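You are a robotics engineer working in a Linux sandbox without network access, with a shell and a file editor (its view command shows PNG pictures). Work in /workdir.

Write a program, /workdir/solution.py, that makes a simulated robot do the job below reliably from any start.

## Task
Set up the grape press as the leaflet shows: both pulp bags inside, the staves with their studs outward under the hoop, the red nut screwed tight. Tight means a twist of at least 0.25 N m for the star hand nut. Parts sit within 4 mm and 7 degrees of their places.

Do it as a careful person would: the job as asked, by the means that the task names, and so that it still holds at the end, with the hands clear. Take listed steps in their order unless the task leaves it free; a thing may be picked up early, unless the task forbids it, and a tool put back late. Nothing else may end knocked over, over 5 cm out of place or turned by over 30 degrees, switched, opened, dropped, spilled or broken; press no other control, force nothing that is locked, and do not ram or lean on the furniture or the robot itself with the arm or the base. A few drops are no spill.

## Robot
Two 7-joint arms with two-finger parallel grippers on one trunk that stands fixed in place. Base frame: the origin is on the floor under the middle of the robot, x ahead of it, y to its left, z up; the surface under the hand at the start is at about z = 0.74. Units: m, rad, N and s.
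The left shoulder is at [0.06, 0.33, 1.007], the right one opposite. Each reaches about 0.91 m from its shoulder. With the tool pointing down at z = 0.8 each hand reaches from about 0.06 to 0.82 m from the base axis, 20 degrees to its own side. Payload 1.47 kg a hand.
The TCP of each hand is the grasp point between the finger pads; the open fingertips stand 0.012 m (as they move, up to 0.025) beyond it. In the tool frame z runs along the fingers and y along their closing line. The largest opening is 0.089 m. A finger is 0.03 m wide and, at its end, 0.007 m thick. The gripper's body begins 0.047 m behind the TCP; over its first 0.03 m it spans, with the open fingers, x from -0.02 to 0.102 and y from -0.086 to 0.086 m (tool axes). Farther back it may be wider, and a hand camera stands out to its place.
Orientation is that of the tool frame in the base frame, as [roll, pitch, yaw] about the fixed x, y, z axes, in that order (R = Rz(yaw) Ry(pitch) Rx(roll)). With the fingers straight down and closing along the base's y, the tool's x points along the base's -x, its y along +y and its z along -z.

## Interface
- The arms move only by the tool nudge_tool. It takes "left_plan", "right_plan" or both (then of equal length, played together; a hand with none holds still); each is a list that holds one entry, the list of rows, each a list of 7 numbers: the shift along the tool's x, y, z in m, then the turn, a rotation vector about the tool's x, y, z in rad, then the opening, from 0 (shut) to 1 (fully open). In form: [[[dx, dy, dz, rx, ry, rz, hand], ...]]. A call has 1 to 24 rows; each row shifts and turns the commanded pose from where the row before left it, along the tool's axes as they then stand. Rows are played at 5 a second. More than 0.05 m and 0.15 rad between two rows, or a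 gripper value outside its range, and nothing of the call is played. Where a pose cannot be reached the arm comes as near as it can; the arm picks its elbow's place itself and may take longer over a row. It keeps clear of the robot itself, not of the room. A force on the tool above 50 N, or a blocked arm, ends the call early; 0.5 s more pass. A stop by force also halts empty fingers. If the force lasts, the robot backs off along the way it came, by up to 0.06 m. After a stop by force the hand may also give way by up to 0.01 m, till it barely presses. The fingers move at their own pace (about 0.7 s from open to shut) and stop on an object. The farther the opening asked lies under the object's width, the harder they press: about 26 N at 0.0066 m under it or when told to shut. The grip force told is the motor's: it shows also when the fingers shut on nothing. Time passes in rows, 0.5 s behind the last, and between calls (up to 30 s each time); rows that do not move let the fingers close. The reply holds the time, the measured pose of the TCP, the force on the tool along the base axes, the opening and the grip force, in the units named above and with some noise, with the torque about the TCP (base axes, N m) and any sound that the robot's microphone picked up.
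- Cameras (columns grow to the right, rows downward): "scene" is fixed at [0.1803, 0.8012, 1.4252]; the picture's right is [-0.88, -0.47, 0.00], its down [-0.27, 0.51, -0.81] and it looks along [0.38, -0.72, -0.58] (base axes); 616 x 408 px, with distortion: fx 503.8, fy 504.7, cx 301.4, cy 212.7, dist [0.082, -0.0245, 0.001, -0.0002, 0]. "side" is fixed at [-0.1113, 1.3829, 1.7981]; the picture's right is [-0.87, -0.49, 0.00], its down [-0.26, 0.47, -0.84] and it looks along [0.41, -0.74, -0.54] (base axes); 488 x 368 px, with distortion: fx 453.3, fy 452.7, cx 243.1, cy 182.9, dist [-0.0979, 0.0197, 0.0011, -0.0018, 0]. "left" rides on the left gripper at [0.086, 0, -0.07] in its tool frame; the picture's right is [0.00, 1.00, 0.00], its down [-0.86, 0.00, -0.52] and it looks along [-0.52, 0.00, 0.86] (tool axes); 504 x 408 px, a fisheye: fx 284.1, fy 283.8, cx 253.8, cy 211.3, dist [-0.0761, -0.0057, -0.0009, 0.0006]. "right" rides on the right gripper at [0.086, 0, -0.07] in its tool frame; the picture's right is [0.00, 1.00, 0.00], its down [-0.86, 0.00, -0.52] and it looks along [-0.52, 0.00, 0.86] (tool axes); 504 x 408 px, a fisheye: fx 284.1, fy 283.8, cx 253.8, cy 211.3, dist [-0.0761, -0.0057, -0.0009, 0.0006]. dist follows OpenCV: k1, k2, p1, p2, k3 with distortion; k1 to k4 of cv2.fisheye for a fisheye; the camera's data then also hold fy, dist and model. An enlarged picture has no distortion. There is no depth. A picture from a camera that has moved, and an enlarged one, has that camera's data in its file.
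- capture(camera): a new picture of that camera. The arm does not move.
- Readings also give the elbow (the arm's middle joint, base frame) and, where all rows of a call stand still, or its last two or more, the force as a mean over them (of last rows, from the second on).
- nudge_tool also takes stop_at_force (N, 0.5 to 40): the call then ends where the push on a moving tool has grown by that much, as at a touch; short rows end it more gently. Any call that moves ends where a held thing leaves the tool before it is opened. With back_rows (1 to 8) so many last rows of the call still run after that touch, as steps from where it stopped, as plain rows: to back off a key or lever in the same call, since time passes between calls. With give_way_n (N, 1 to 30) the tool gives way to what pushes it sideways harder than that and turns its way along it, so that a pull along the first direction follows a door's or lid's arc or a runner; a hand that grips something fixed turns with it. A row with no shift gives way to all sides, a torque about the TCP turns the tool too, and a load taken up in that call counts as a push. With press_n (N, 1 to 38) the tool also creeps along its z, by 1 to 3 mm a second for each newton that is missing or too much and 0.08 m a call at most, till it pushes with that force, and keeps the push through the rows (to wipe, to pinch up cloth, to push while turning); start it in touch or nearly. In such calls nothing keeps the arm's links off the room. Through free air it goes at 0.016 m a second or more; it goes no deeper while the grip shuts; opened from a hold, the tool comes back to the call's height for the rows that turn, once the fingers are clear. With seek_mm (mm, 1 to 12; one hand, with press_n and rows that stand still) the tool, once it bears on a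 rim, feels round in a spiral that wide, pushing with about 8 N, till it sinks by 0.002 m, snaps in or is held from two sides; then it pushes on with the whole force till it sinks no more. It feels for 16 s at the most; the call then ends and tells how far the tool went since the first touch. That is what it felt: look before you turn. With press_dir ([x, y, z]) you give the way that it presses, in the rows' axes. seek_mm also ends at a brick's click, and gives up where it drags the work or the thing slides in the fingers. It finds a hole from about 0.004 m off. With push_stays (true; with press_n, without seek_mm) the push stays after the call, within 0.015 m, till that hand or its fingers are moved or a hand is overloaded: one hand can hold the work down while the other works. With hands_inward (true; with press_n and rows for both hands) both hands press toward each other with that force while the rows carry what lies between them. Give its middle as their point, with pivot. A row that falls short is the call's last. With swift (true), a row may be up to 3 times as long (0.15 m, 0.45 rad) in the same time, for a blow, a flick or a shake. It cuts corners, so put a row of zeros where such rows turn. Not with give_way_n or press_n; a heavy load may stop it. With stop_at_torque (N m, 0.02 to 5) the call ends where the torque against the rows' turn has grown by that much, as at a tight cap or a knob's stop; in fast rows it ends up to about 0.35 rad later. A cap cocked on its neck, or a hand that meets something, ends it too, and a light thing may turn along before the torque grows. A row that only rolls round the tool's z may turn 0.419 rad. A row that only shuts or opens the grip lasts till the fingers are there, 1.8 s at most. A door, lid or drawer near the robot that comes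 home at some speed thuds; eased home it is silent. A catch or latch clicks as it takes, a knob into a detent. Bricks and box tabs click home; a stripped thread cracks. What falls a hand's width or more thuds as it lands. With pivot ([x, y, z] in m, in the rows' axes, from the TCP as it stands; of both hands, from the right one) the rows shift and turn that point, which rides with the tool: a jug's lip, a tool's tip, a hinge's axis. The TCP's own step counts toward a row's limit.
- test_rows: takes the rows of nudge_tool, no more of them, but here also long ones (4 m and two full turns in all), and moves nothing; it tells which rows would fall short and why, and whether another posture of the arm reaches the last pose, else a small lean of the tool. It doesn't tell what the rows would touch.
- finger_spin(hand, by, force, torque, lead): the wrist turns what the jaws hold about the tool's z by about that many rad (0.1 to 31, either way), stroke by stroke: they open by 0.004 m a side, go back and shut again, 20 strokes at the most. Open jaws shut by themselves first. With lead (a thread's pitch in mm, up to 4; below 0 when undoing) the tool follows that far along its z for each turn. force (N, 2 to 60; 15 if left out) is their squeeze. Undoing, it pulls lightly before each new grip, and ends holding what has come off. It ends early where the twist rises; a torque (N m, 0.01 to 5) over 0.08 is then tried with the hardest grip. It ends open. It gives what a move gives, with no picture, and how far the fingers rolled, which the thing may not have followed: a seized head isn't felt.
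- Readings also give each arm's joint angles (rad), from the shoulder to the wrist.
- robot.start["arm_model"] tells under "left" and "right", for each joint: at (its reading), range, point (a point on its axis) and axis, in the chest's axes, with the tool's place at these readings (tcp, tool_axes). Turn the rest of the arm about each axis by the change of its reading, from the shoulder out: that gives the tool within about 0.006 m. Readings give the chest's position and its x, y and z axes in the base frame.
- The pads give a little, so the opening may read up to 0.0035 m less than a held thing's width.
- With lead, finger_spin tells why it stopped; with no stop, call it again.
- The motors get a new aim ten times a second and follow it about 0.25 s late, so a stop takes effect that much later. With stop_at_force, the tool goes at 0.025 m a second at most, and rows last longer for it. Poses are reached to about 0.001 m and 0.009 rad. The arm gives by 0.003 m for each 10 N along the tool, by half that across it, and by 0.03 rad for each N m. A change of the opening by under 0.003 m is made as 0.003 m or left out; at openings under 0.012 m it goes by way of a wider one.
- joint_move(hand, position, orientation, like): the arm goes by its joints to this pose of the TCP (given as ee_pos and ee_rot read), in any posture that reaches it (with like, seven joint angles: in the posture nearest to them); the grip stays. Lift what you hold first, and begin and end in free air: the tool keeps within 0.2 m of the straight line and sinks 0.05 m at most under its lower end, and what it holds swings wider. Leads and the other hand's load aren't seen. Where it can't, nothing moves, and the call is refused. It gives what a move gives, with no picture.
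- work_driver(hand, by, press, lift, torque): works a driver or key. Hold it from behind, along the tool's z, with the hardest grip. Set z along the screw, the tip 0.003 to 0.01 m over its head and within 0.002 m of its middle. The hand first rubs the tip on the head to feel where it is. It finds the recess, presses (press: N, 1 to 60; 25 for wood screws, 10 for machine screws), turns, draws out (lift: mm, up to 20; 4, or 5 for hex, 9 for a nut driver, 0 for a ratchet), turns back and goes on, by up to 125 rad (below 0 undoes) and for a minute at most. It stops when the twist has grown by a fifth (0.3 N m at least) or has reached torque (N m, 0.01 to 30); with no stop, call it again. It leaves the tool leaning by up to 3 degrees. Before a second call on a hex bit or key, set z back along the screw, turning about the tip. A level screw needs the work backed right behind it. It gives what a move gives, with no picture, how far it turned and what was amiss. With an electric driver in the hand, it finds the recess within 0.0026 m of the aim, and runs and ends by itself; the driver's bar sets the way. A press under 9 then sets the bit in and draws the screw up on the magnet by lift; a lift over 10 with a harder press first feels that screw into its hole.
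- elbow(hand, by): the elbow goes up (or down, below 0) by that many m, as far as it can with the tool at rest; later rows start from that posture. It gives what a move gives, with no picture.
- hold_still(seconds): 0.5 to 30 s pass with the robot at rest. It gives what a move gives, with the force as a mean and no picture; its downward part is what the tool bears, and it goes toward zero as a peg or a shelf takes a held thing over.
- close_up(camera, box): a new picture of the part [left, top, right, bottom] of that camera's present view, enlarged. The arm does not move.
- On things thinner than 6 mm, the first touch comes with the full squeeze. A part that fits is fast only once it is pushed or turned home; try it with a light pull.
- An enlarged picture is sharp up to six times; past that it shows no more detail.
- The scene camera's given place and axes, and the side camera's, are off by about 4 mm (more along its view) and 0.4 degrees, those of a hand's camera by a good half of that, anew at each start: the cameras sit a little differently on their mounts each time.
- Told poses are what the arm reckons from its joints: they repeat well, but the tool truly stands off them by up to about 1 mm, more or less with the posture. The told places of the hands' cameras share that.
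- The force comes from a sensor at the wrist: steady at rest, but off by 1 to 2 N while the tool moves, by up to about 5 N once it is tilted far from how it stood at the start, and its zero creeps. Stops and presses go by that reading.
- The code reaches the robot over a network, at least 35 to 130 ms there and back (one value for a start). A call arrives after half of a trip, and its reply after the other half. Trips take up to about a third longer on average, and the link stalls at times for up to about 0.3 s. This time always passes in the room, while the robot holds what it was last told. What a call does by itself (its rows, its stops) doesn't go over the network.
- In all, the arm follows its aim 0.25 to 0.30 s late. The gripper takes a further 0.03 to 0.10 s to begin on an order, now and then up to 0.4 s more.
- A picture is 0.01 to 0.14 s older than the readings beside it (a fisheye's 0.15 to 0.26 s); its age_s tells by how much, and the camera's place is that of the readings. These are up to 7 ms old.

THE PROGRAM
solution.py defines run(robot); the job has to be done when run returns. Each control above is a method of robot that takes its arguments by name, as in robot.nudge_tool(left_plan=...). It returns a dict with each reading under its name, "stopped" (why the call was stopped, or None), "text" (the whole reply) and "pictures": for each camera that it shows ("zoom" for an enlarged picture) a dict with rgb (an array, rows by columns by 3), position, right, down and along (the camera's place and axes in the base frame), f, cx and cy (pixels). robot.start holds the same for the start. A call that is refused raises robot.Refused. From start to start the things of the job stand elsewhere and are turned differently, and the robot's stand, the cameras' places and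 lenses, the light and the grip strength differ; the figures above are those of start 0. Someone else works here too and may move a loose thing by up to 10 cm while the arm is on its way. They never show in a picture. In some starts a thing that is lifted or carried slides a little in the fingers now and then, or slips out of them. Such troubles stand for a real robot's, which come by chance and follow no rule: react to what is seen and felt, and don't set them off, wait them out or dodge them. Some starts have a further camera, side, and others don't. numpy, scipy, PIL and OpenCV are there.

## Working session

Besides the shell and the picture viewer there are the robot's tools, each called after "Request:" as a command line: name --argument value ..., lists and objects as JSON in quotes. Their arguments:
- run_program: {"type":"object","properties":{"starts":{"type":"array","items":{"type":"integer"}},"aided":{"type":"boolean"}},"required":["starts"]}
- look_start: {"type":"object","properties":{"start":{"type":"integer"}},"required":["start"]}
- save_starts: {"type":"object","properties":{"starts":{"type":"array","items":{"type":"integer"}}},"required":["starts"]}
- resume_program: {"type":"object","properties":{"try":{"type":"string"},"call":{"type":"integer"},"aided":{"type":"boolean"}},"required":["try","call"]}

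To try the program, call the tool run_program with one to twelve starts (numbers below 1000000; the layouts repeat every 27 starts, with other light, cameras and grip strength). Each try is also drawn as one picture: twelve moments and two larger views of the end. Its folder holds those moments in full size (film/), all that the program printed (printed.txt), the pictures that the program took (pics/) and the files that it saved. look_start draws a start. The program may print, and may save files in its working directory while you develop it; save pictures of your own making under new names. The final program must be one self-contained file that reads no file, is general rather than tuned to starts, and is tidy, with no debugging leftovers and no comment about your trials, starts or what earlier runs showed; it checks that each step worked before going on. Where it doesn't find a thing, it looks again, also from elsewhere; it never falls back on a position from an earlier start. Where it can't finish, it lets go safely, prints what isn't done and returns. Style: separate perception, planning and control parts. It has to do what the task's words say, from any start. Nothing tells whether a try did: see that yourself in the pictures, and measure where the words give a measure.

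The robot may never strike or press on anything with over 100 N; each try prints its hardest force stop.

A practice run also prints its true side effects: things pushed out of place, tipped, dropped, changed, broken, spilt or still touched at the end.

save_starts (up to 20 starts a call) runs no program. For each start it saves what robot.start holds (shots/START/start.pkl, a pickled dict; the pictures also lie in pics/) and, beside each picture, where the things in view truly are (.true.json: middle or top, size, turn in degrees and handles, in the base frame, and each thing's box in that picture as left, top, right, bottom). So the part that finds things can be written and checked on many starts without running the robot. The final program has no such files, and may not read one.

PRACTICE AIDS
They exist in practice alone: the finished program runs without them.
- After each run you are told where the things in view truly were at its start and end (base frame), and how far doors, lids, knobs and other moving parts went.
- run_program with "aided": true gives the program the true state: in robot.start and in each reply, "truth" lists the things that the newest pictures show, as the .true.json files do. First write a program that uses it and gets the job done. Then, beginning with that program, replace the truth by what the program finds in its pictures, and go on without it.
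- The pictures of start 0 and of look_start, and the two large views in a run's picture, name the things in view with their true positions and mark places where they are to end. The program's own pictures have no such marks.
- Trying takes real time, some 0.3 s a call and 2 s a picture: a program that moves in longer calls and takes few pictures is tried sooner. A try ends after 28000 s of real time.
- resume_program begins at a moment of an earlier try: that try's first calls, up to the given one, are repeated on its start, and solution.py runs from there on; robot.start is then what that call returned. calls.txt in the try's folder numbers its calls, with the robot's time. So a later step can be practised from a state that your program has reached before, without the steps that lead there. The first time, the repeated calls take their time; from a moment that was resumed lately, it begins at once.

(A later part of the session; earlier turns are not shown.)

View /workdir/v/a.png

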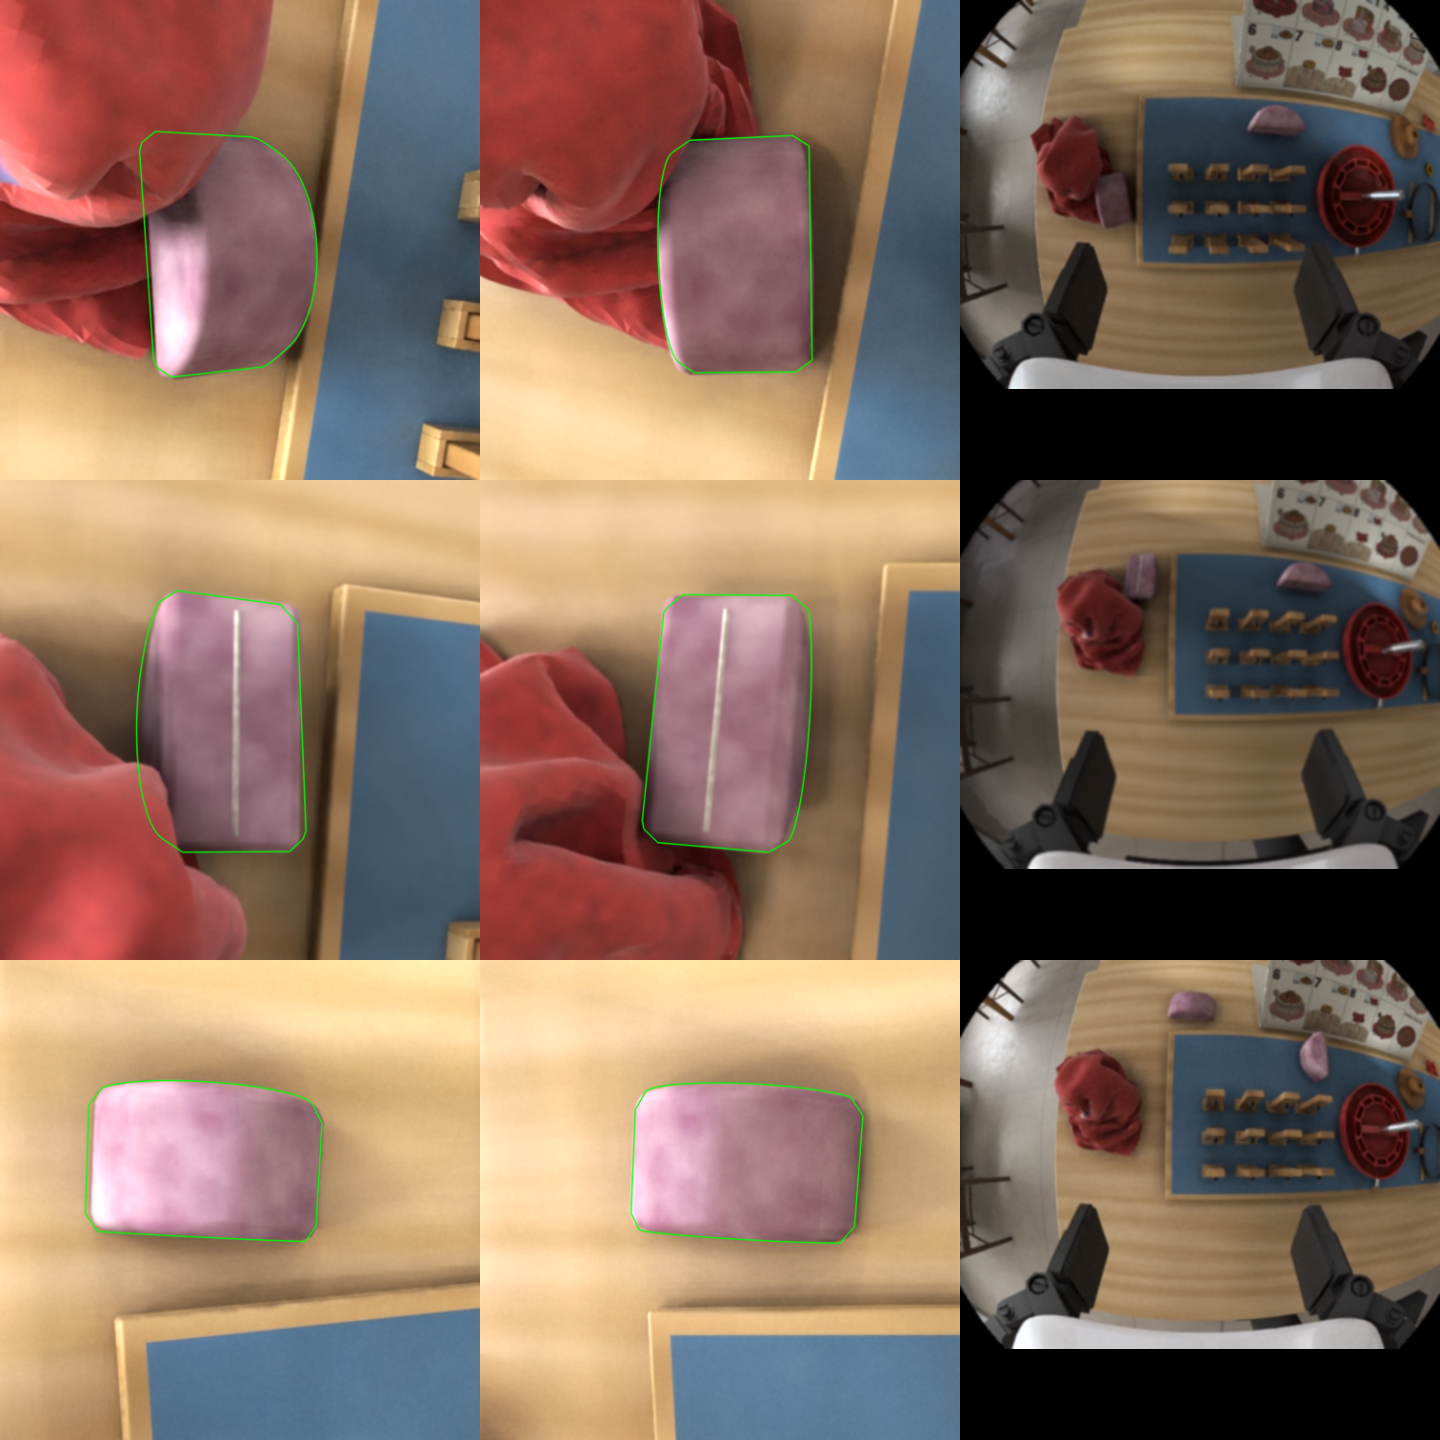

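```bash
cd /workdir; ls; ls src dev; wc -l src/*.py
```

```text
__pycache__
build.sh
dev
mk.sh
pics
runs
shots
solution.py
src
start0
v
dev:
c1.py
cam.py
data.py
fit.py
harness.py
lib.py
m1.py
m2.py
m3.py
m4.py
m5.py
m6.py
m_a.py
m_b.py
m_c.py
m_d.py
mont.py
t1.py
t10.py
t11.py
t2.py
t3.py
t4.py
t5.py
t6.py
t7.py
t8.py
t9.py
x0.py
x1.py

src:
a_base.py
b_kit.py
c_see.py
d_see2.py
d_see2b.py
d_see3.py
e_plan.py
f_plan2.py
g_control.py
h_job.py
  156 src/a_base.py
  132 src/b_kit.py
  351 src/c_see.py
   40 src/d_see2.py
   33 src/d_see2b.py
  154 src/d_see3.py
  182 src/e_plan.py
  140 src/f_plan2.py
  183 src/g_control.py
  326 src/h_job.py
 1697 total
```

```bash
cd /workdir; cat src/a_base.py src/b_kit.py
```

```text
"""Sets up the grape press: pulp bags, staves, hoop, plate, washer and star nut.

The parts of this file, in order: geometry, the kit, perception, planning, control, the job.
Poses are 4 x 4 matrices in the robot's base frame; units are m, rad, N and s.
"""
import collections
import copy
import itertools

import cv2
import numpy as np
from scipy.ndimage import map_coordinates
from scipy.optimize import least_squares, linear_sum_assignment
from scipy.spatial import ConvexHull
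from scipy.spatial.transform import Rotation


class Trouble(Exception):
    """A step did not work, and the job cannot go on."""


class Dropped(Exception):
    """What the hand carried has left it."""


# ======================================================================================
# Geometry
# ======================================================================================

DEG = np.pi / 180
UP = np.array([0.0, 0.0, 1.0])
FINGERS_DOWN = np.diag([1.0, -1.0, -1.0, 1.0])
inverse = np.linalg.inv
norm = np.linalg.norm


def shift(x=0.0, y=0.0, z=0.0):
    pose = np.eye(4)
    pose[:3, 3] = x, y, z
    return pose


def spin(x=0.0, y=0.0, z=0.0):
    """The turn with this rotation vector."""
    pose = np.eye(4)
    pose[:3, :3] = cv2.Rodrigues(np.array([x, y, z], float))[0]
    return pose


def offset(values):
    """A shift and a rotation vector, six numbers, as a pose."""
    return shift(*values[:3]) @ spin(*values[3:6])


def turn_of(pose):
    return Rotation.from_matrix(pose[:3, :3]).as_rotvec()


def place(pose, points):
    return np.asarray(points, float) @ pose[:3, :3].T + pose[:3, 3]


def moved(pose, by):
    return shift(*by) @ pose


def turned(pose, by, about=None):
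    """The pose turned by a rotation vector in base axes, about a point or its own origin."""
    about = pose[:3, 3] if about is None else np.asarray(about)
    return shift(*about) @ spin(*by) @ shift(*-about) @ pose


def unit(vector):
    return vector / (norm(vector, axis=-1, keepdims=True) + 1e-12)


def wrap(angle, period=2 * np.pi):
    return (angle + period / 2) % period - period / 2


def bearing(vector):
    return np.arctan2(vector[1], vector[0])


def swing(a, b):
    """The rotation vector of the least turn that takes direction a to direction b."""
    axis = np.cross(a, b)
    return unit(axis) * np.arctan2(norm(axis), a @ b)


def tilt_of(pose):
    return np.arccos(np.clip(pose[2, 2], -1, 1))


def levelled(pose):
    return turned(pose, swing(pose[:3, 2], UP))


def tool_pose(position, heading, pitch=0.0):
    """Fingers down, the camera on the side of `heading`, the fingers leaning toward it by `pitch`."""
    return shift(*position) @ spin(z=heading) @ FINGERS_DOWN @ spin(y=pitch)


def lean_and_heading(tool):
    lean = swing(-UP, tool[:3, 2])
    return lean, bearing((spin(*-lean) @ tool)[:3, 0])


def circle(radius, z, count=48):
    angles = np.linspace(0, 2 * np.pi, count, endpoint=False)
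    return np.stack([radius * np.cos(angles), radius * np.sin(angles), np.full(count, z)], 1)


class Solid:
    """A box, or an upright cylinder, by the pose of its middle and its half sizes."""

    def __init__(self, pose, half, is_round=False):
        self.pose, self.half, self.is_round = pose, np.array(half, float), is_round

    def at(self, pose):
        return Solid(pose @ self.pose, self.half, self.is_round)

    def distance(self, points):
        local = np.abs((points - self.pose[:3, 3]) @ self.pose[:3, :3])
        if self.is_round:
            beyond = np.stack([np.hypot(local[..., 0], local[..., 1]), local[..., 2]], -1) - self.half[1:]
        else:
            beyond = local - self.half
        return norm(np.maximum(beyond, 0), axis=-1) + np.minimum(beyond.max(-1), 0)

    def surface(self, spacing):
        grid = np.meshgrid(*[np.linspace(-h, h, int(2 * h / spacing) + 2) for h in self.half])
        points = np.stack(grid, -1).reshape(-1, 3)
        points = points[(np.abs(points) > self.half - 1e-9).any(1)]
        if self.is_round:
            flat = points[:, :2]
            points[:, :2] = unit(flat) * np.abs(flat).max(1, keepdims=True)
        return place(self.pose, points)


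def box(x, y, z):
    """The box that spans these three ranges."""
    low, high = np.sort(np.array([x, y, z], float)).T
    return Solid(shift(*(low + high) / 2), (high - low) / 2)


def cylinder(radius, bottom, top):
    return Solid(shift(z=(bottom + top) / 2), (radius, radius, (top - bottom) / 2), True)


def clearance(points, solids, far=0.03):
    """The least distance from the points to the solids, `far` at most."""
    middle = (points.min(0) + points.max(0)) / 2
    extent = norm(points.max(0) - middle)
    return min([far] + [s.distance(points).min() for s in solids if s.distance(middle) < extent + far])


# ======================================================================================
# The kit: sizes of the parts, and the places that the leaflet gives them
# ======================================================================================
# The press frame lies on the mat under the spindle. The spout points along its -x and
# the rib runs along its y. A part's frame lies in the middle of its underside.

TABLE_Z = 0.74
BOARD_THICKNESS = 0.012
MAT_Z = TABLE_Z + BOARD_THICKNESS
BOARD_X, BOARD_Y = (-0.120, 0.180), (-0.395, 0.395)

PAN_RADIUS, PAN_RIM_INSIDE, PAN_HEIGHT, PAN_FLOOR = 0.0935, 0.089, 0.040, 0.026
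SOCKET_RADIUS, SOCKET_HALF_DEPTH, SOCKET_HALF_WIDTH, RING_OUTSIDE = 0.0605, 0.0056, 0.0131, 0.069
SPINDLE_RADIUS, SPINDLE_TOP = 0.006, 0.158
SOCKET_STEPS = ([60, 30, 0, -30, -60, -90], [90, 120, 150, 180, 210, 240])

STAVE_THICKNESS, STAVE_WIDTH, STAVE_HEIGHT, STUD_HEIGHT = 0.010, 0.025, 0.095, 0.065
RACK_X, RACK_Y = (-0.075, -0.020, 0.035), (0.155, 0.210, 0.265, 0.320)
RACK_HEIGHT = 0.015

BAG_THICKNESS, BAG_LENGTH, BAG_HEIGHT, BAG_BEVEL = 0.040, 0.096, 0.055, 0.007
BAG_FROM_SPINDLE = 0.029

HOOP_RADIUS, HOOP_THICKNESS, HOOP_BAND, HOOP_ON_BARS = 0.0685, 0.0016, 0.0125, 0.008
HANDLE_RADIUS, HANDLE_WIDTH, HANDLE_TOP = 0.0888, 0.018, 0.036
PLATE_RADIUS, PLATE_DISC, HUB_RADIUS, PLATE_HEIGHT, HOLE_RADIUS = 0.052, 0.012, 0.021, 0.047, 0.0076
WASHER_RADIUS, WASHER_HEIGHT = 0.017, 0.012
NUT_RADIUS, NUT_HEIGHT, WING_RADIUS, WING_THICKNESS, WING_BOTTOM = 0.0149, 0.025, 0.0278, 0.0072, 0.009
WING_ROUNDING, NUT_TORQUE = 0.0022, 0.25


def socket_pose(press, azimuth):
    """Where a stave stands in its socket; the stave's x is the way its stud points."""
    return press @ spin(z=azimuth * DEG) @ shift(SOCKET_RADIUS, 0, PAN_FLOOR)


def pocket_pose(press, side):
    """Where a bag stands, beyond the rib (side 0) or before it (1); its x is toward its round side."""
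    return press @ spin(z=side * np.pi) @ shift(BAG_FROM_SPINDLE, 0, PAN_FLOOR)


def seat_height(kind):
    """How high above the mat a part's underside ends."""
    plate = PAN_FLOOR + BAG_HEIGHT
    return {"hoop": PAN_FLOOR + STUD_HEIGHT + 0.004, "plate": plate, "washer": plate + PLATE_HEIGHT,
            "nut": plate + PLATE_HEIGHT + WASHER_HEIGHT}[kind]


def bag_corners(scale, z):
    """The outline of a bag at one height: a half round with blunt ends."""
    arc = circle(0.0484, z, 48)
    arc = arc[arc[:, 0] > 0.012] - (BAG_FROM_SPINDLE, 0, 0)
    ends = [[x, side * y, z] for side in (1, -1) for x, y in ((-0.0194, 0.0436), (-0.0154, 0.0464))]
    return np.vstack([arc, ends]) * (scale, scale, 1)


def rounded(solid, radius):
    """Points on a box with rounded edges."""
    core = np.array(list(itertools.product((1, -1), repeat=3))) * (solid.half - radius)
    ways = unit(np.array([way for way in itertools.product((0, 1), repeat=3) if any(way)], float))
    return place(solid.pose, np.vstack([corner + radius * np.sign(corner) * ways for corner in core]))


def drum(radius, bottom, top):
    return np.vstack([circle(radius, bottom), circle(radius, top)])


def pair(half):
    return -half, half


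WINGS = [box(pair(WING_RADIUS), pair(WING_THICKNESS / 2), (WING_BOTTOM, NUT_HEIGHT - 0.0005)).at(spin(z=a))
         for a in (0, np.pi / 2)]

HANDLES = [box(pair(0.0067), pair(HANDLE_WIDTH / 2), (0.001, HANDLE_TOP)).at(shift(y=s * HANDLE_RADIUS)) for s in (1, -1)]

SOLIDS = {
    "stave": [box(pair(STAVE_THICKNESS / 2), pair(STAVE_WIDTH / 2), (0, STAVE_HEIGHT)),
              box((0, 0.013), pair(0.004), (STUD_HEIGHT - 0.004, STUD_HEIGHT + 0.004))],
    "bag": [box((-0.02, x), pair(y), (0, BAG_HEIGHT))
            for x, y in ((-0.008, 0.048), (0.004, 0.040), (0.013, 0.031), (0.020, 0.018))],
    "hoop": [box((HOOP_RADIUS - 0.002, HOOP_RADIUS + 0.002), pair(0.019), (0, HOOP_BAND)).at(spin(z=k * 30 * DEG))
             for k in range(12)]
    + HANDLES,
    "plate": [cylinder(PLATE_RADIUS, 0, PLATE_DISC), cylinder(HUB_RADIUS, 0, PLATE_HEIGHT)],
    "washer": [cylinder(WASHER_RADIUS, 0, WASHER_HEIGHT)],
    "nut": [cylinder(NUT_RADIUS, 0, NUT_HEIGHT)] + WINGS,
}

PIECES = {
    "pan": [drum(PAN_RADIUS, 0.012, PAN_HEIGHT)],
    "stave": [SOLIDS["stave"][0].surface(1.0)],
    "bag": [np.vstack([bag_corners(0.9, 0.0005), bag_corners(1, BAG_BEVEL),
                       bag_corners(1, BAG_HEIGHT - BAG_BEVEL), bag_corners(0.9, BAG_HEIGHT - 0.0005)])],
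    "hoop": [s.surface(1.0) for s in SOLIDS["hoop"]],
    "plate": [drum(PLATE_RADIUS, 0, PLATE_DISC), drum(HUB_RADIUS, 0, PLATE_HEIGHT)],
    "washer": [drum(WASHER_RADIUS, 0, WASHER_HEIGHT)],
    "nut": [drum(NUT_RADIUS, 0, NUT_HEIGHT)] + [rounded(wing, WING_ROUNDING) for wing in WINGS],
}
CORNERS = {kind: np.vstack(pieces) for kind, pieces in PIECES.items()}


class Part:
    """A loose part and where it is believed to be."""

    def __init__(self, kind, pose):
        self.kind, self.pose, self.is_placed = kind, pose, False

    def solids(self):
        return [s.at(self.pose) for s in SOLIDS[self.kind]]

    def corners(self):
        return place(self.pose, CORNERS[self.kind])

    def radius(self):
        return norm(self.corners() - self.middle(), axis=1).max()

    def middle(self):
        return place(self.pose, [0, 0, CORNERS[self.kind][:, 2].max() / 2])


FIXTURES = {
    "table": [box(pair(2), pair(2), (-0.2, -BOARD_THICKNESS))],
    "board": [box(BOARD_X, BOARD_Y, (-0.02, 0))],
    "leaflet": [box((0, 0.10), (-0.205, 0.230), (0, 0.305)).at(shift(0.198, 0, -BOARD_THICKNESS) @ spin(y=27 * DEG))],
    "pan": [cylinder(PAN_RADIUS, 0, PAN_HEIGHT), box((-0.115, 0), pair(0.008), (0, PAN_FLOOR))],
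    "spindle": [cylinder(SPINDLE_RADIUS, 0, SPINDLE_TOP)],
    "holders": [box((x - 0.009, x + 0.009), (y - 0.017, y + 0.017), (0, RACK_HEIGHT)) for x in RACK_X for y in RACK_Y],
    "bars": [box((-0.11, 0.04), (y - 0.006, y + 0.006), (0, HOOP_ON_BARS)) for y in (-0.19, -0.29)],
}
```

```bash
cd /workdir; cat src/h_job.py
```

```text
# ======================================================================================
# The job
# ======================================================================================

def survey_pose(hand):
    return tool_pose((0.56, 0.27 * SIDE[hand], 1.10), 0.0, 31 * DEG)


def rest_pose(hand):
    return tool_pose((0.40, 0.46 * SIDE[hand], 1.03), 0.25 * SIDE[hand], 10 * DEG)


class Job:
    def __init__(self, robot):
        self.link = Link(robot)
        self.arms = {hand: Arm(self.link, hand) for hand in HANDS}
        self.press = None
        self.parts = []
        self.clutter = []
        self.rack = []

    def log(self, *words):  # dbg
        print(f"[{self.link.readings['time_s']:.0f}s #{self.link.robot.count}]", *words)  # dbg

    def solids(self, *without):
        """Everything on the table, but for some parts or named fixtures."""
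        fixed = [s.at(self.press) for name, solids in FIXTURES.items() if name not in without for s in solids]
        return fixed + self.clutter + [s for part in self.parts if part not in without for s in part.solids()]

    def use(self, hand):
        """The arm, with the other one out of its way."""
        for other in self.arms.values():
            if other.name != hand and norm(other.aim[:3, 3] - rest_pose(other.name)[:3, 3]) > 0.02:
                other.travel(rest_pose(other.name))
        return self.arms[hand]

    # ------------------------------------------------------------------ looking round

    def wide_views(self):
        """A look over the whole table with each hand."""
        for arm in self.arms.values():
            arm.open_to(FULL_GAP)
            arm.move_by(max(1.06 - arm.aim[2, 3], 0) * UP)
            arm.swing_to(survey_pose(arm.name))
        return [arm.glance() for arm in self.arms.values()]

    def survey(self):
        """Finds the press and the loose parts, and tells each hand's camera how it sits."""
        for arm, view in zip(self.arms.values(), self.wide_views()):
            arm.cast = colour_cast(view)
        views = [arm.glance() for arm in self.arms.values()]
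        self.press = find_press(views)
        if self.press is None:
            raise Trouble("the press is not in sight")
        self.rack = [Part("stave", self.press @ shift(x, y, 0) @ spin(z=np.pi)) for x in RACK_X for y in RACK_Y]
        self.parts += self.rack
        seen = {hand: self.calibrate(self.use(hand)) for hand in reversed(HANDS)}
        for stave in self.rack:
            stave.pose = seen["left"] @ inverse(self.press) @ stave.pose
        self.press = seen["left"]
        self.arms["right"].bias = seen["right"] @ inverse(self.press)
        for kind in ("bag", "bag", "hoop", "plate", "washer", "nut"):
            part = Part(kind, shift(z=-1))
            part.pose = next(iter(self.candidates(views, part)), part.pose)
            self.parts.append(part)
            self.log("spotted", kind, place(inverse(self.press), part.pose[:3, 3]).round(3))  # dbg

    def calibrate(self, arm):
        """Gives the press frame as this arm finds it."""
        target, views = place(self.press, PAN_HEIGHT * UP), []
        for twist, pitch in np.array([(-70, 10), (0, 30), (70, 10)]) * DEG:
            arm.travel(view_pose(arm.name, target, 0.27, self.solids(), twist * SIDE[arm.name], pitch), rest=True)
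            views.append(arm.zoom(place(self.press, CORNERS["pan"]), 0.025))
        press, arm.mount_error, share = calibrate(views, self.press)
        self.log("calibrated", arm.name, press[:3, 3].round(4), round(bearing(press[:, 0]) / DEG, 2), round(share, 2))  # dbg
        if share < 0.3:
            raise Trouble("the pan does not show clearly")
        return press

    def lookalikes(self, part, margin=0.0):
        """What a picture could pass off for the part."""
        pan = [cylinder(PAN_RADIUS + margin, 0, PAN_HEIGHT)] if margin or part.kind == "nut" else []
        return [s.at(self.press) for s in FIXTURES["leaflet"] + pan]

    def candidates(self, views, part):
        """Where wide views suggest that the part lies."""
        twins = [other.middle() for other in self.parts if other.kind == part.kind and other is not part]
        return [pose for pose in rough_poses(views, part.kind, self.press, self.lookalikes(part, 0.025))
                if all(norm((pose[:3, 3] - twin)[:2]) > 0.05 for twin in twins)]

    def inspect(self, part):
        """Looks closely, from two sides, for a part about where it is expected; tells whether it is there."""
        arm, views = self.use(nearer_hand(part.middle())), []
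        arm.open_to(FULL_GAP)
        stands = [view_pose(arm.name, part.middle(), 0.27, self.solids(), sideways=side) for side in degrees(-18, 18)]
        for stand in sorted(stands, key=lambda pose: norm(pose[:3, 3] - arm.aim[:3, 3])):
            arm.travel(stand, rest=True)
            if not views:
                near = [(norm((pose[:3, 3] - part.middle())[:2]), pose) for pose in self.candidates([arm.glance()], part)]
                distance, pose = min(near, key=lambda one: one[0], default=(0, None))
                if 0.012 < distance < 0.14:
                    self.log("  elsewhere", part.kind, round(distance, 3))  # dbg
                    part.pose = pose
            views.append(arm.zoom(part.middle()[None], part.radius() + 0.025))
        pose = recognise(views, part, self.press, self.lookalikes(part), self.solids(part, "table", "board"))
        if pose is not None:
            part.pose = pose
        return pose is not None

    def locate(self, part):
        """Finds just how a loose part lies: where it was last seen, or else anywhere on the table."""
        if part.pose[2, 3] > 0 and (self.inspect(part) or self.inspect(part)):
            return
        for part.pose in self.candidates(self.wide_views(), part)[:3]:
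            if self.inspect(part):
                return
        raise Trouble(f"the {part.kind} is not to be found")

    # --------------------------------------------------------------- taking and leaving

    def fetch(self, part, goals):
        """Takes up a part so that it can go to one of the goals, by way of a handier spot if need be.
        Gives the arm and its goal."""
        for _ in range(6):
            self.locate(part)
            others = self.solids(part)
            exact = plan_exact(part, goals, others)
            way = exact or plan_staging(part, self.press, goals, others)
            if way is None:
                raise Trouble(f"the {part.kind} lies where no hand can take it")
            arm = self.use(way.hand)
            self.log("way", part.kind, "exact" if exact else "staging", way.hand, "cost", round(way.cost, 1), "lean", [round(np.arccos(-t[2, 2]) / DEG) for t in (part.pose @ way.grasp.taking, way.goal @ way.grasp.holding)])  # dbg
            if self.take(arm, part, way.grasp):
                if exact:
                    return arm, arm.bias @ way.goal
                self.put_down(arm, way.goal)
        raise Trouble(f"the {part.kind} does not stay in the fingers")

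    def is_there(self, arm, part, tolerance):
        """Looks whether a part stands where it is believed to."""
        pose = look_again(arm.zoom(part.corners(), 0.015), part, shift(*part.middle()), [0.003, 0.003, 0, 0, 0, 0.03],
                          self.solids(part, "table", "board", "pan") + arm.solids())
        return pose is not None and norm(Part(part.kind, pose).middle() - part.middle()) < tolerance

    def take(self, arm, part, grasp):
        """Grips a part and lifts it; tells whether that worked."""
        arm.open_to(open_gap(part.kind, grasp))
        before = within_reach(arm.name, part.pose @ grasp.taking @ shift(z=-APPROACH), 0.004)
        arm.travel(before, rest=True)
        if not self.is_there(arm, part, 0.004):
            return False
        arm.move(part.pose @ grasp.taking, stop_at_force=5)
        if norm((arm.pose - part.pose @ grasp.taking)[:3, 3]) < 0.004:
            holding = grasp.holding.copy()
            holding[:3, 3] += holding[:3, :3] @ ((inverse(part.pose @ grasp.taking) @ arm.pose)[:3, 3] * (1, 0, 1))
            if arm.grip(part, holding, grasp.width - 0.008, grasp.width + 0.008):
                arm.move(within_reach(arm.name, moved(arm.aim, 0.03 * UP), 0.004))
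                return True
            arm.set_gap(open_gap(part.kind, grasp))
        arm.move(before)
        return False

    def put_down(self, arm, spot):
        """Sets what the hand holds on the table."""
        arm.travel(within_reach(arm.name, moved(spot, 0.012 * UP) @ arm.grasp, 0.004), rest=True)
        arm.move(moved(spot, -0.012 * UP) @ arm.grasp, step=0.002, stop_at_force=2.5)
        self.log("put down", place(inverse(spot), arm.held_pose()[:3, 3]).round(4), arm.force)  # dbg
        self.leave(arm, 0.02)

    @staticmethod
    def leave(arm, wider):
        arm.release(wider)
        arm.move(within_reach(arm.name, arm.aim @ shift(z=-APPROACH), 0.004))

    def see_held(self, arm):
        """Looks whether what the hand holds has slid in the fingers."""
        part = arm.held
        part.pose = arm.held_pose()
        view = arm.zoom(part.corners(), 0.012)
        pose = look_again(view, part, arm.pose, [0.003, 0, 0.003, 0, 0.04, 0], arm.solids() + self.solids(part, "table", "board", "pan"))
        if pose is not None and norm(place(pose, CORNERS[part.kind]) - part.corners(), axis=1).max() > 0.003 * (part.kind == "bag"):
            part.pose, arm.grasp = pose, inverse(pose) @ arm.pose

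    def lower(self, arm, goal, force=3.0, beyond=0.003, step=0.002):
        """Lowers what the hand holds onto its goal; gives how far above that it has come to rest."""
        foot = inverse(arm.grasp)[:3, 3]
        arm.centre(foot, goal[:3, 3])
        arm.move_by((goal[2, 3] - beyond - place(arm.pose, foot)[2]) * UP, step=step, stop_at_force=force)
        self.log("  lowered", ((place(arm.pose, foot) - goal[:3, 3]) * 1000).round(1), arm.force, arm.read("moment"))  # dbg
        return place(arm.pose, foot)[2] - goal[2, 3]

    # --------------------------------------------------------------------------- bags

    def set_bag(self, bag):
        taken = [other.pose for other in self.parts if other.kind == "bag" and other.is_placed]
        arm, pocket = self.fetch(bag, seats("bag", self.press, taken))
        for _ in range(3):
            arm.travel(within_reach(arm.name, pocket @ shift(0.014, 0, 0.028) @ arm.grasp, 0.004), rest=True)
            self.see_held(arm)
            arm.move(pocket @ shift(0, 0, 0.020) @ arm.grasp, stop_at_force=4)
            if self.lower(arm, pocket) < 0.004:
                self.leave(arm, 0.004)
                bag.is_placed = True
                self.log("placed", self.is_there(arm, bag, 0.003))  # dbg
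                return
            arm.move_by(0.015 * UP)
        raise Trouble("a bag does not go into the pan")

    # ------------------------------------------------------------------------- staves

    def set_staves(self):
        for number, step in enumerate(SOCKET_STEPS):
            waiting = [socket_pose(self.press, a) for later in SOCKET_STEPS[number:] for a in later]
            choice = assign_staves(self.rack, waiting)
            moves = [(self.rack[choice[k]], waiting[k]) for k in range(len(step))]
            for stave, socket in sorted(moves, key=lambda move: stave_ways(move[0].pose, move[1])[0][1], reverse=True):
                self.set_stave(stave, socket)
                self.rack.remove(stave)

    def set_stave(self, stave, socket):
        others = self.solids(stave)
        for _, hand, grasp, lean in stave_ways(stave.pose, socket):
            entry = socket_entry(hand, socket, lean)
            if (room(stave.pose @ grasp, STAVE_GAP, others) > 0.003
                    and room(look_pose(entry, grasp), STAVE_THICKNESS, others, (0, 0.04), UP) > 0.002):
                break
        else:
            raise Trouble("no arm can bring a stave to its socket")
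        arm = self.use(hand)
        self.log("stave", hand, "az", round(bearing(socket[:, 0]) / DEG), "pitch", round(np.arcsin(grasp[2, 0]) / DEG), "lean", round(lean / DEG), "slack", round(slack(hand, entry @ grasp), 3))  # dbg
        self.take_stave(arm, stave, grasp)
        self.seat_stave(arm, stave, entry)

    def take_stave(self, arm, stave, grasp):
        arm.open_to(STAVE_GAP)
        arm.travel(within_reach(arm.name, moved(stave.pose @ grasp, 0.035 * UP), 0.004), rest=True)
        found = find_rack_stave(arm.zoom(stave.corners(), 0.015), stave.pose, self.solids(stave))
        if found is not None: self.log("rack", ((inverse(stave.pose) @ found)[:3, 3] * 1000).round(1))  # dbg
        if arm.move(stave.pose @ grasp, stop_at_force=8):
            raise Trouble("the fingers met something")
        if not arm.grip(stave, inverse(stave.pose) @ arm.pose, 0.007, 0.013):
            raise Trouble("no stave")
        arm.grasp = shift(x=-arm.grasp[0, 3]) @ arm.grasp
        arm.move_by(0.022 * UP)

    def aim_stave(self, arm, entry):
        """Looks at the stave's foot and the socket together; gives the socket's mouth as seen."""
        stave = arm.held
        view = arm.zoom(np.vstack([place(arm.held_pose(), [[0, 0, 0], [0, 0, 0.05]]), entry[:3, 3]]), 0.028)
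        others = self.solids(stave, "pan", "board", "table")
        stave.pose, stave_share = see_held_stave(view, arm.held_pose(), others)
        press, pan_share = see_pan(view, arm.bias @ self.press, others + stave.solids() + arm.solids())
        self.log("seen stave", ((inverse(arm.held_pose()) @ stave.pose)[:3, 3] * 1000).round(1), (turn_of(inverse(arm.held_pose()) @ stave.pose) * 1000).round(), round(stave_share, 2), "pan", ((press - self.press)[:2, 3] * 1000).round(1), round(pan_share, 2))  # dbg
        if stave_share > 0.4:
            arm.grasp = inverse(stave.pose) @ arm.pose
        return (press @ inverse(self.press) if pan_share > 0.3 else arm.bias) @ entry

    def seat_stave(self, arm, stave, entry):
        depth = PAN_HEIGHT - PAN_FLOOR
        for attempt in range(4):
            look = within_reach(arm.name, look_pose(entry, arm.grasp), 0.004)
            if attempt:
                arm.play([moved(arm.aim, 0.012 * UP), look], rest=True)
            else:
                arm.travel(look, rest=True)
            mouth = self.aim_stave(arm, entry)
            foot = inverse(arm.grasp)[:3, 3]
            arm.play([moved(mouth, 0.008 * UP) @ arm.grasp, moved(mouth, 0.003 * UP) @ arm.grasp], rest=True)
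            e0 = (place(inverse(mouth), place(arm.pose, foot)) * 1000).round(1)  # dbg
            arm.centre(foot, mouth[:3, 3])
            e1 = (place(inverse(mouth), place(arm.pose, foot)) * 1000).round(1)  # dbg
            stop = arm.move_by(-0.008 * mouth[:3, 2], step=0.001, stop_at_force=3)
            self.log("probe", e0, e1, (place(inverse(mouth), place(arm.pose, foot)) * 1000).round(1), bool(stop), arm.force)  # dbg
            if mouth[2, 3] - place(arm.pose, foot)[2] < 0.003:
                arm.zoom(place(arm.held_pose(), [[0, 0, 0]]), 0.02)  # dbg
                self.wiggle(arm, 0.003)
                self.log("wiggle", (place(inverse(mouth), place(arm.pose, foot)) * 1000).round(1), arm.force)  # dbg
            if mouth[2, 3] - place(arm.pose, foot)[2] >= 0.003:
                stop = arm.move(moved(arm.aim, (mouth[2, 3] - depth - 0.004 - place(arm.pose, foot)[2]) * mouth[:3, 2]), step=0.002, stop_at_force=4)
                self.log("home", (place(inverse(mouth), place(arm.pose, foot)) * 1000).round(1), bool(stop), arm.force)  # dbg
                if mouth[2, 3] - place(arm.pose, foot)[2] >= 0.007:
                    arm.release(0.008)
                    arm.move_by(0.025 * UP)
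                    return
        raise Trouble("a stave does not go into its socket")

    @staticmethod
    def wiggle(arm, radius):
        """Presses lightly and feels round for the hole."""
        radii = np.minimum(0.0004 * np.arange(1, 19), radius)
        spiral = [moved(arm.aim, r * spin(z=k * 60 * DEG)[:3, 0]) for k, r in enumerate(radii)]
        down = (-UP @ arm.aim[:3, :3]).tolist()
        arm.play(spiral + [arm.aim], rest=True, press_n=2.5, press_dir=down)


    # ----------------------------------------------------- hoop, plate, washer and nut

    def hover(self, arm, seat, height):
        """Brings what the hand holds over its seat, just above a height over the mat."""
        over = moved(seat, (MAT_Z + height - seat[2, 3]) * UP)
        arm.travel(within_reach(arm.name, moved(over, 0.012 * UP) @ arm.grasp, 0.004), rest=True)
        self.see_held(arm)
        view = arm.glance()  # dbg
        press, share = see_pan(arm.zoom(place(self.press, CORNERS["pan"]), 0.0), arm.bias @ self.press, self.solids("pan", "board", "table") + arm.solids())  # dbg
        self.log("  pan", ((press - arm.bias @ self.press)[:2, 3] * 1000).round(1), round(share, 2))  # dbg
        arm.move(moved(over, 0.003 * UP) @ arm.grasp, step=0.01, rest=True)
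        return over

    def slip_on(self, part):
        """Lowers the hoop over the staves, or the plate or the washer over the spindle."""
        arm, seat = self.fetch(part, seats(part.kind, self.press, []))
        checkpoint(self, "fetched " + part.kind)  # dbg
        for _ in range(3):
            self.hover(arm, seat, PAN_FLOOR + STAVE_HEIGHT if part.kind == "hoop" else SPINDLE_TOP)
            above = self.lower(arm, seat)
            if above > 0.004 and part.kind != "hoop":
                self.wiggle(arm, 0.003)
                above = self.lower(arm, moved(seat, (arm.held_pose() - seat)[:3, 3] * (1, 1, 0)))
            if above < 0.004:
                self.leave(arm, 0.006)
                part.is_placed = True
                return
            arm.zoom(part.corners(), 0.01)  # dbg
            arm.move_by(0.01 * UP)
        raise Trouble(f"the {part.kind} does not go on")
```

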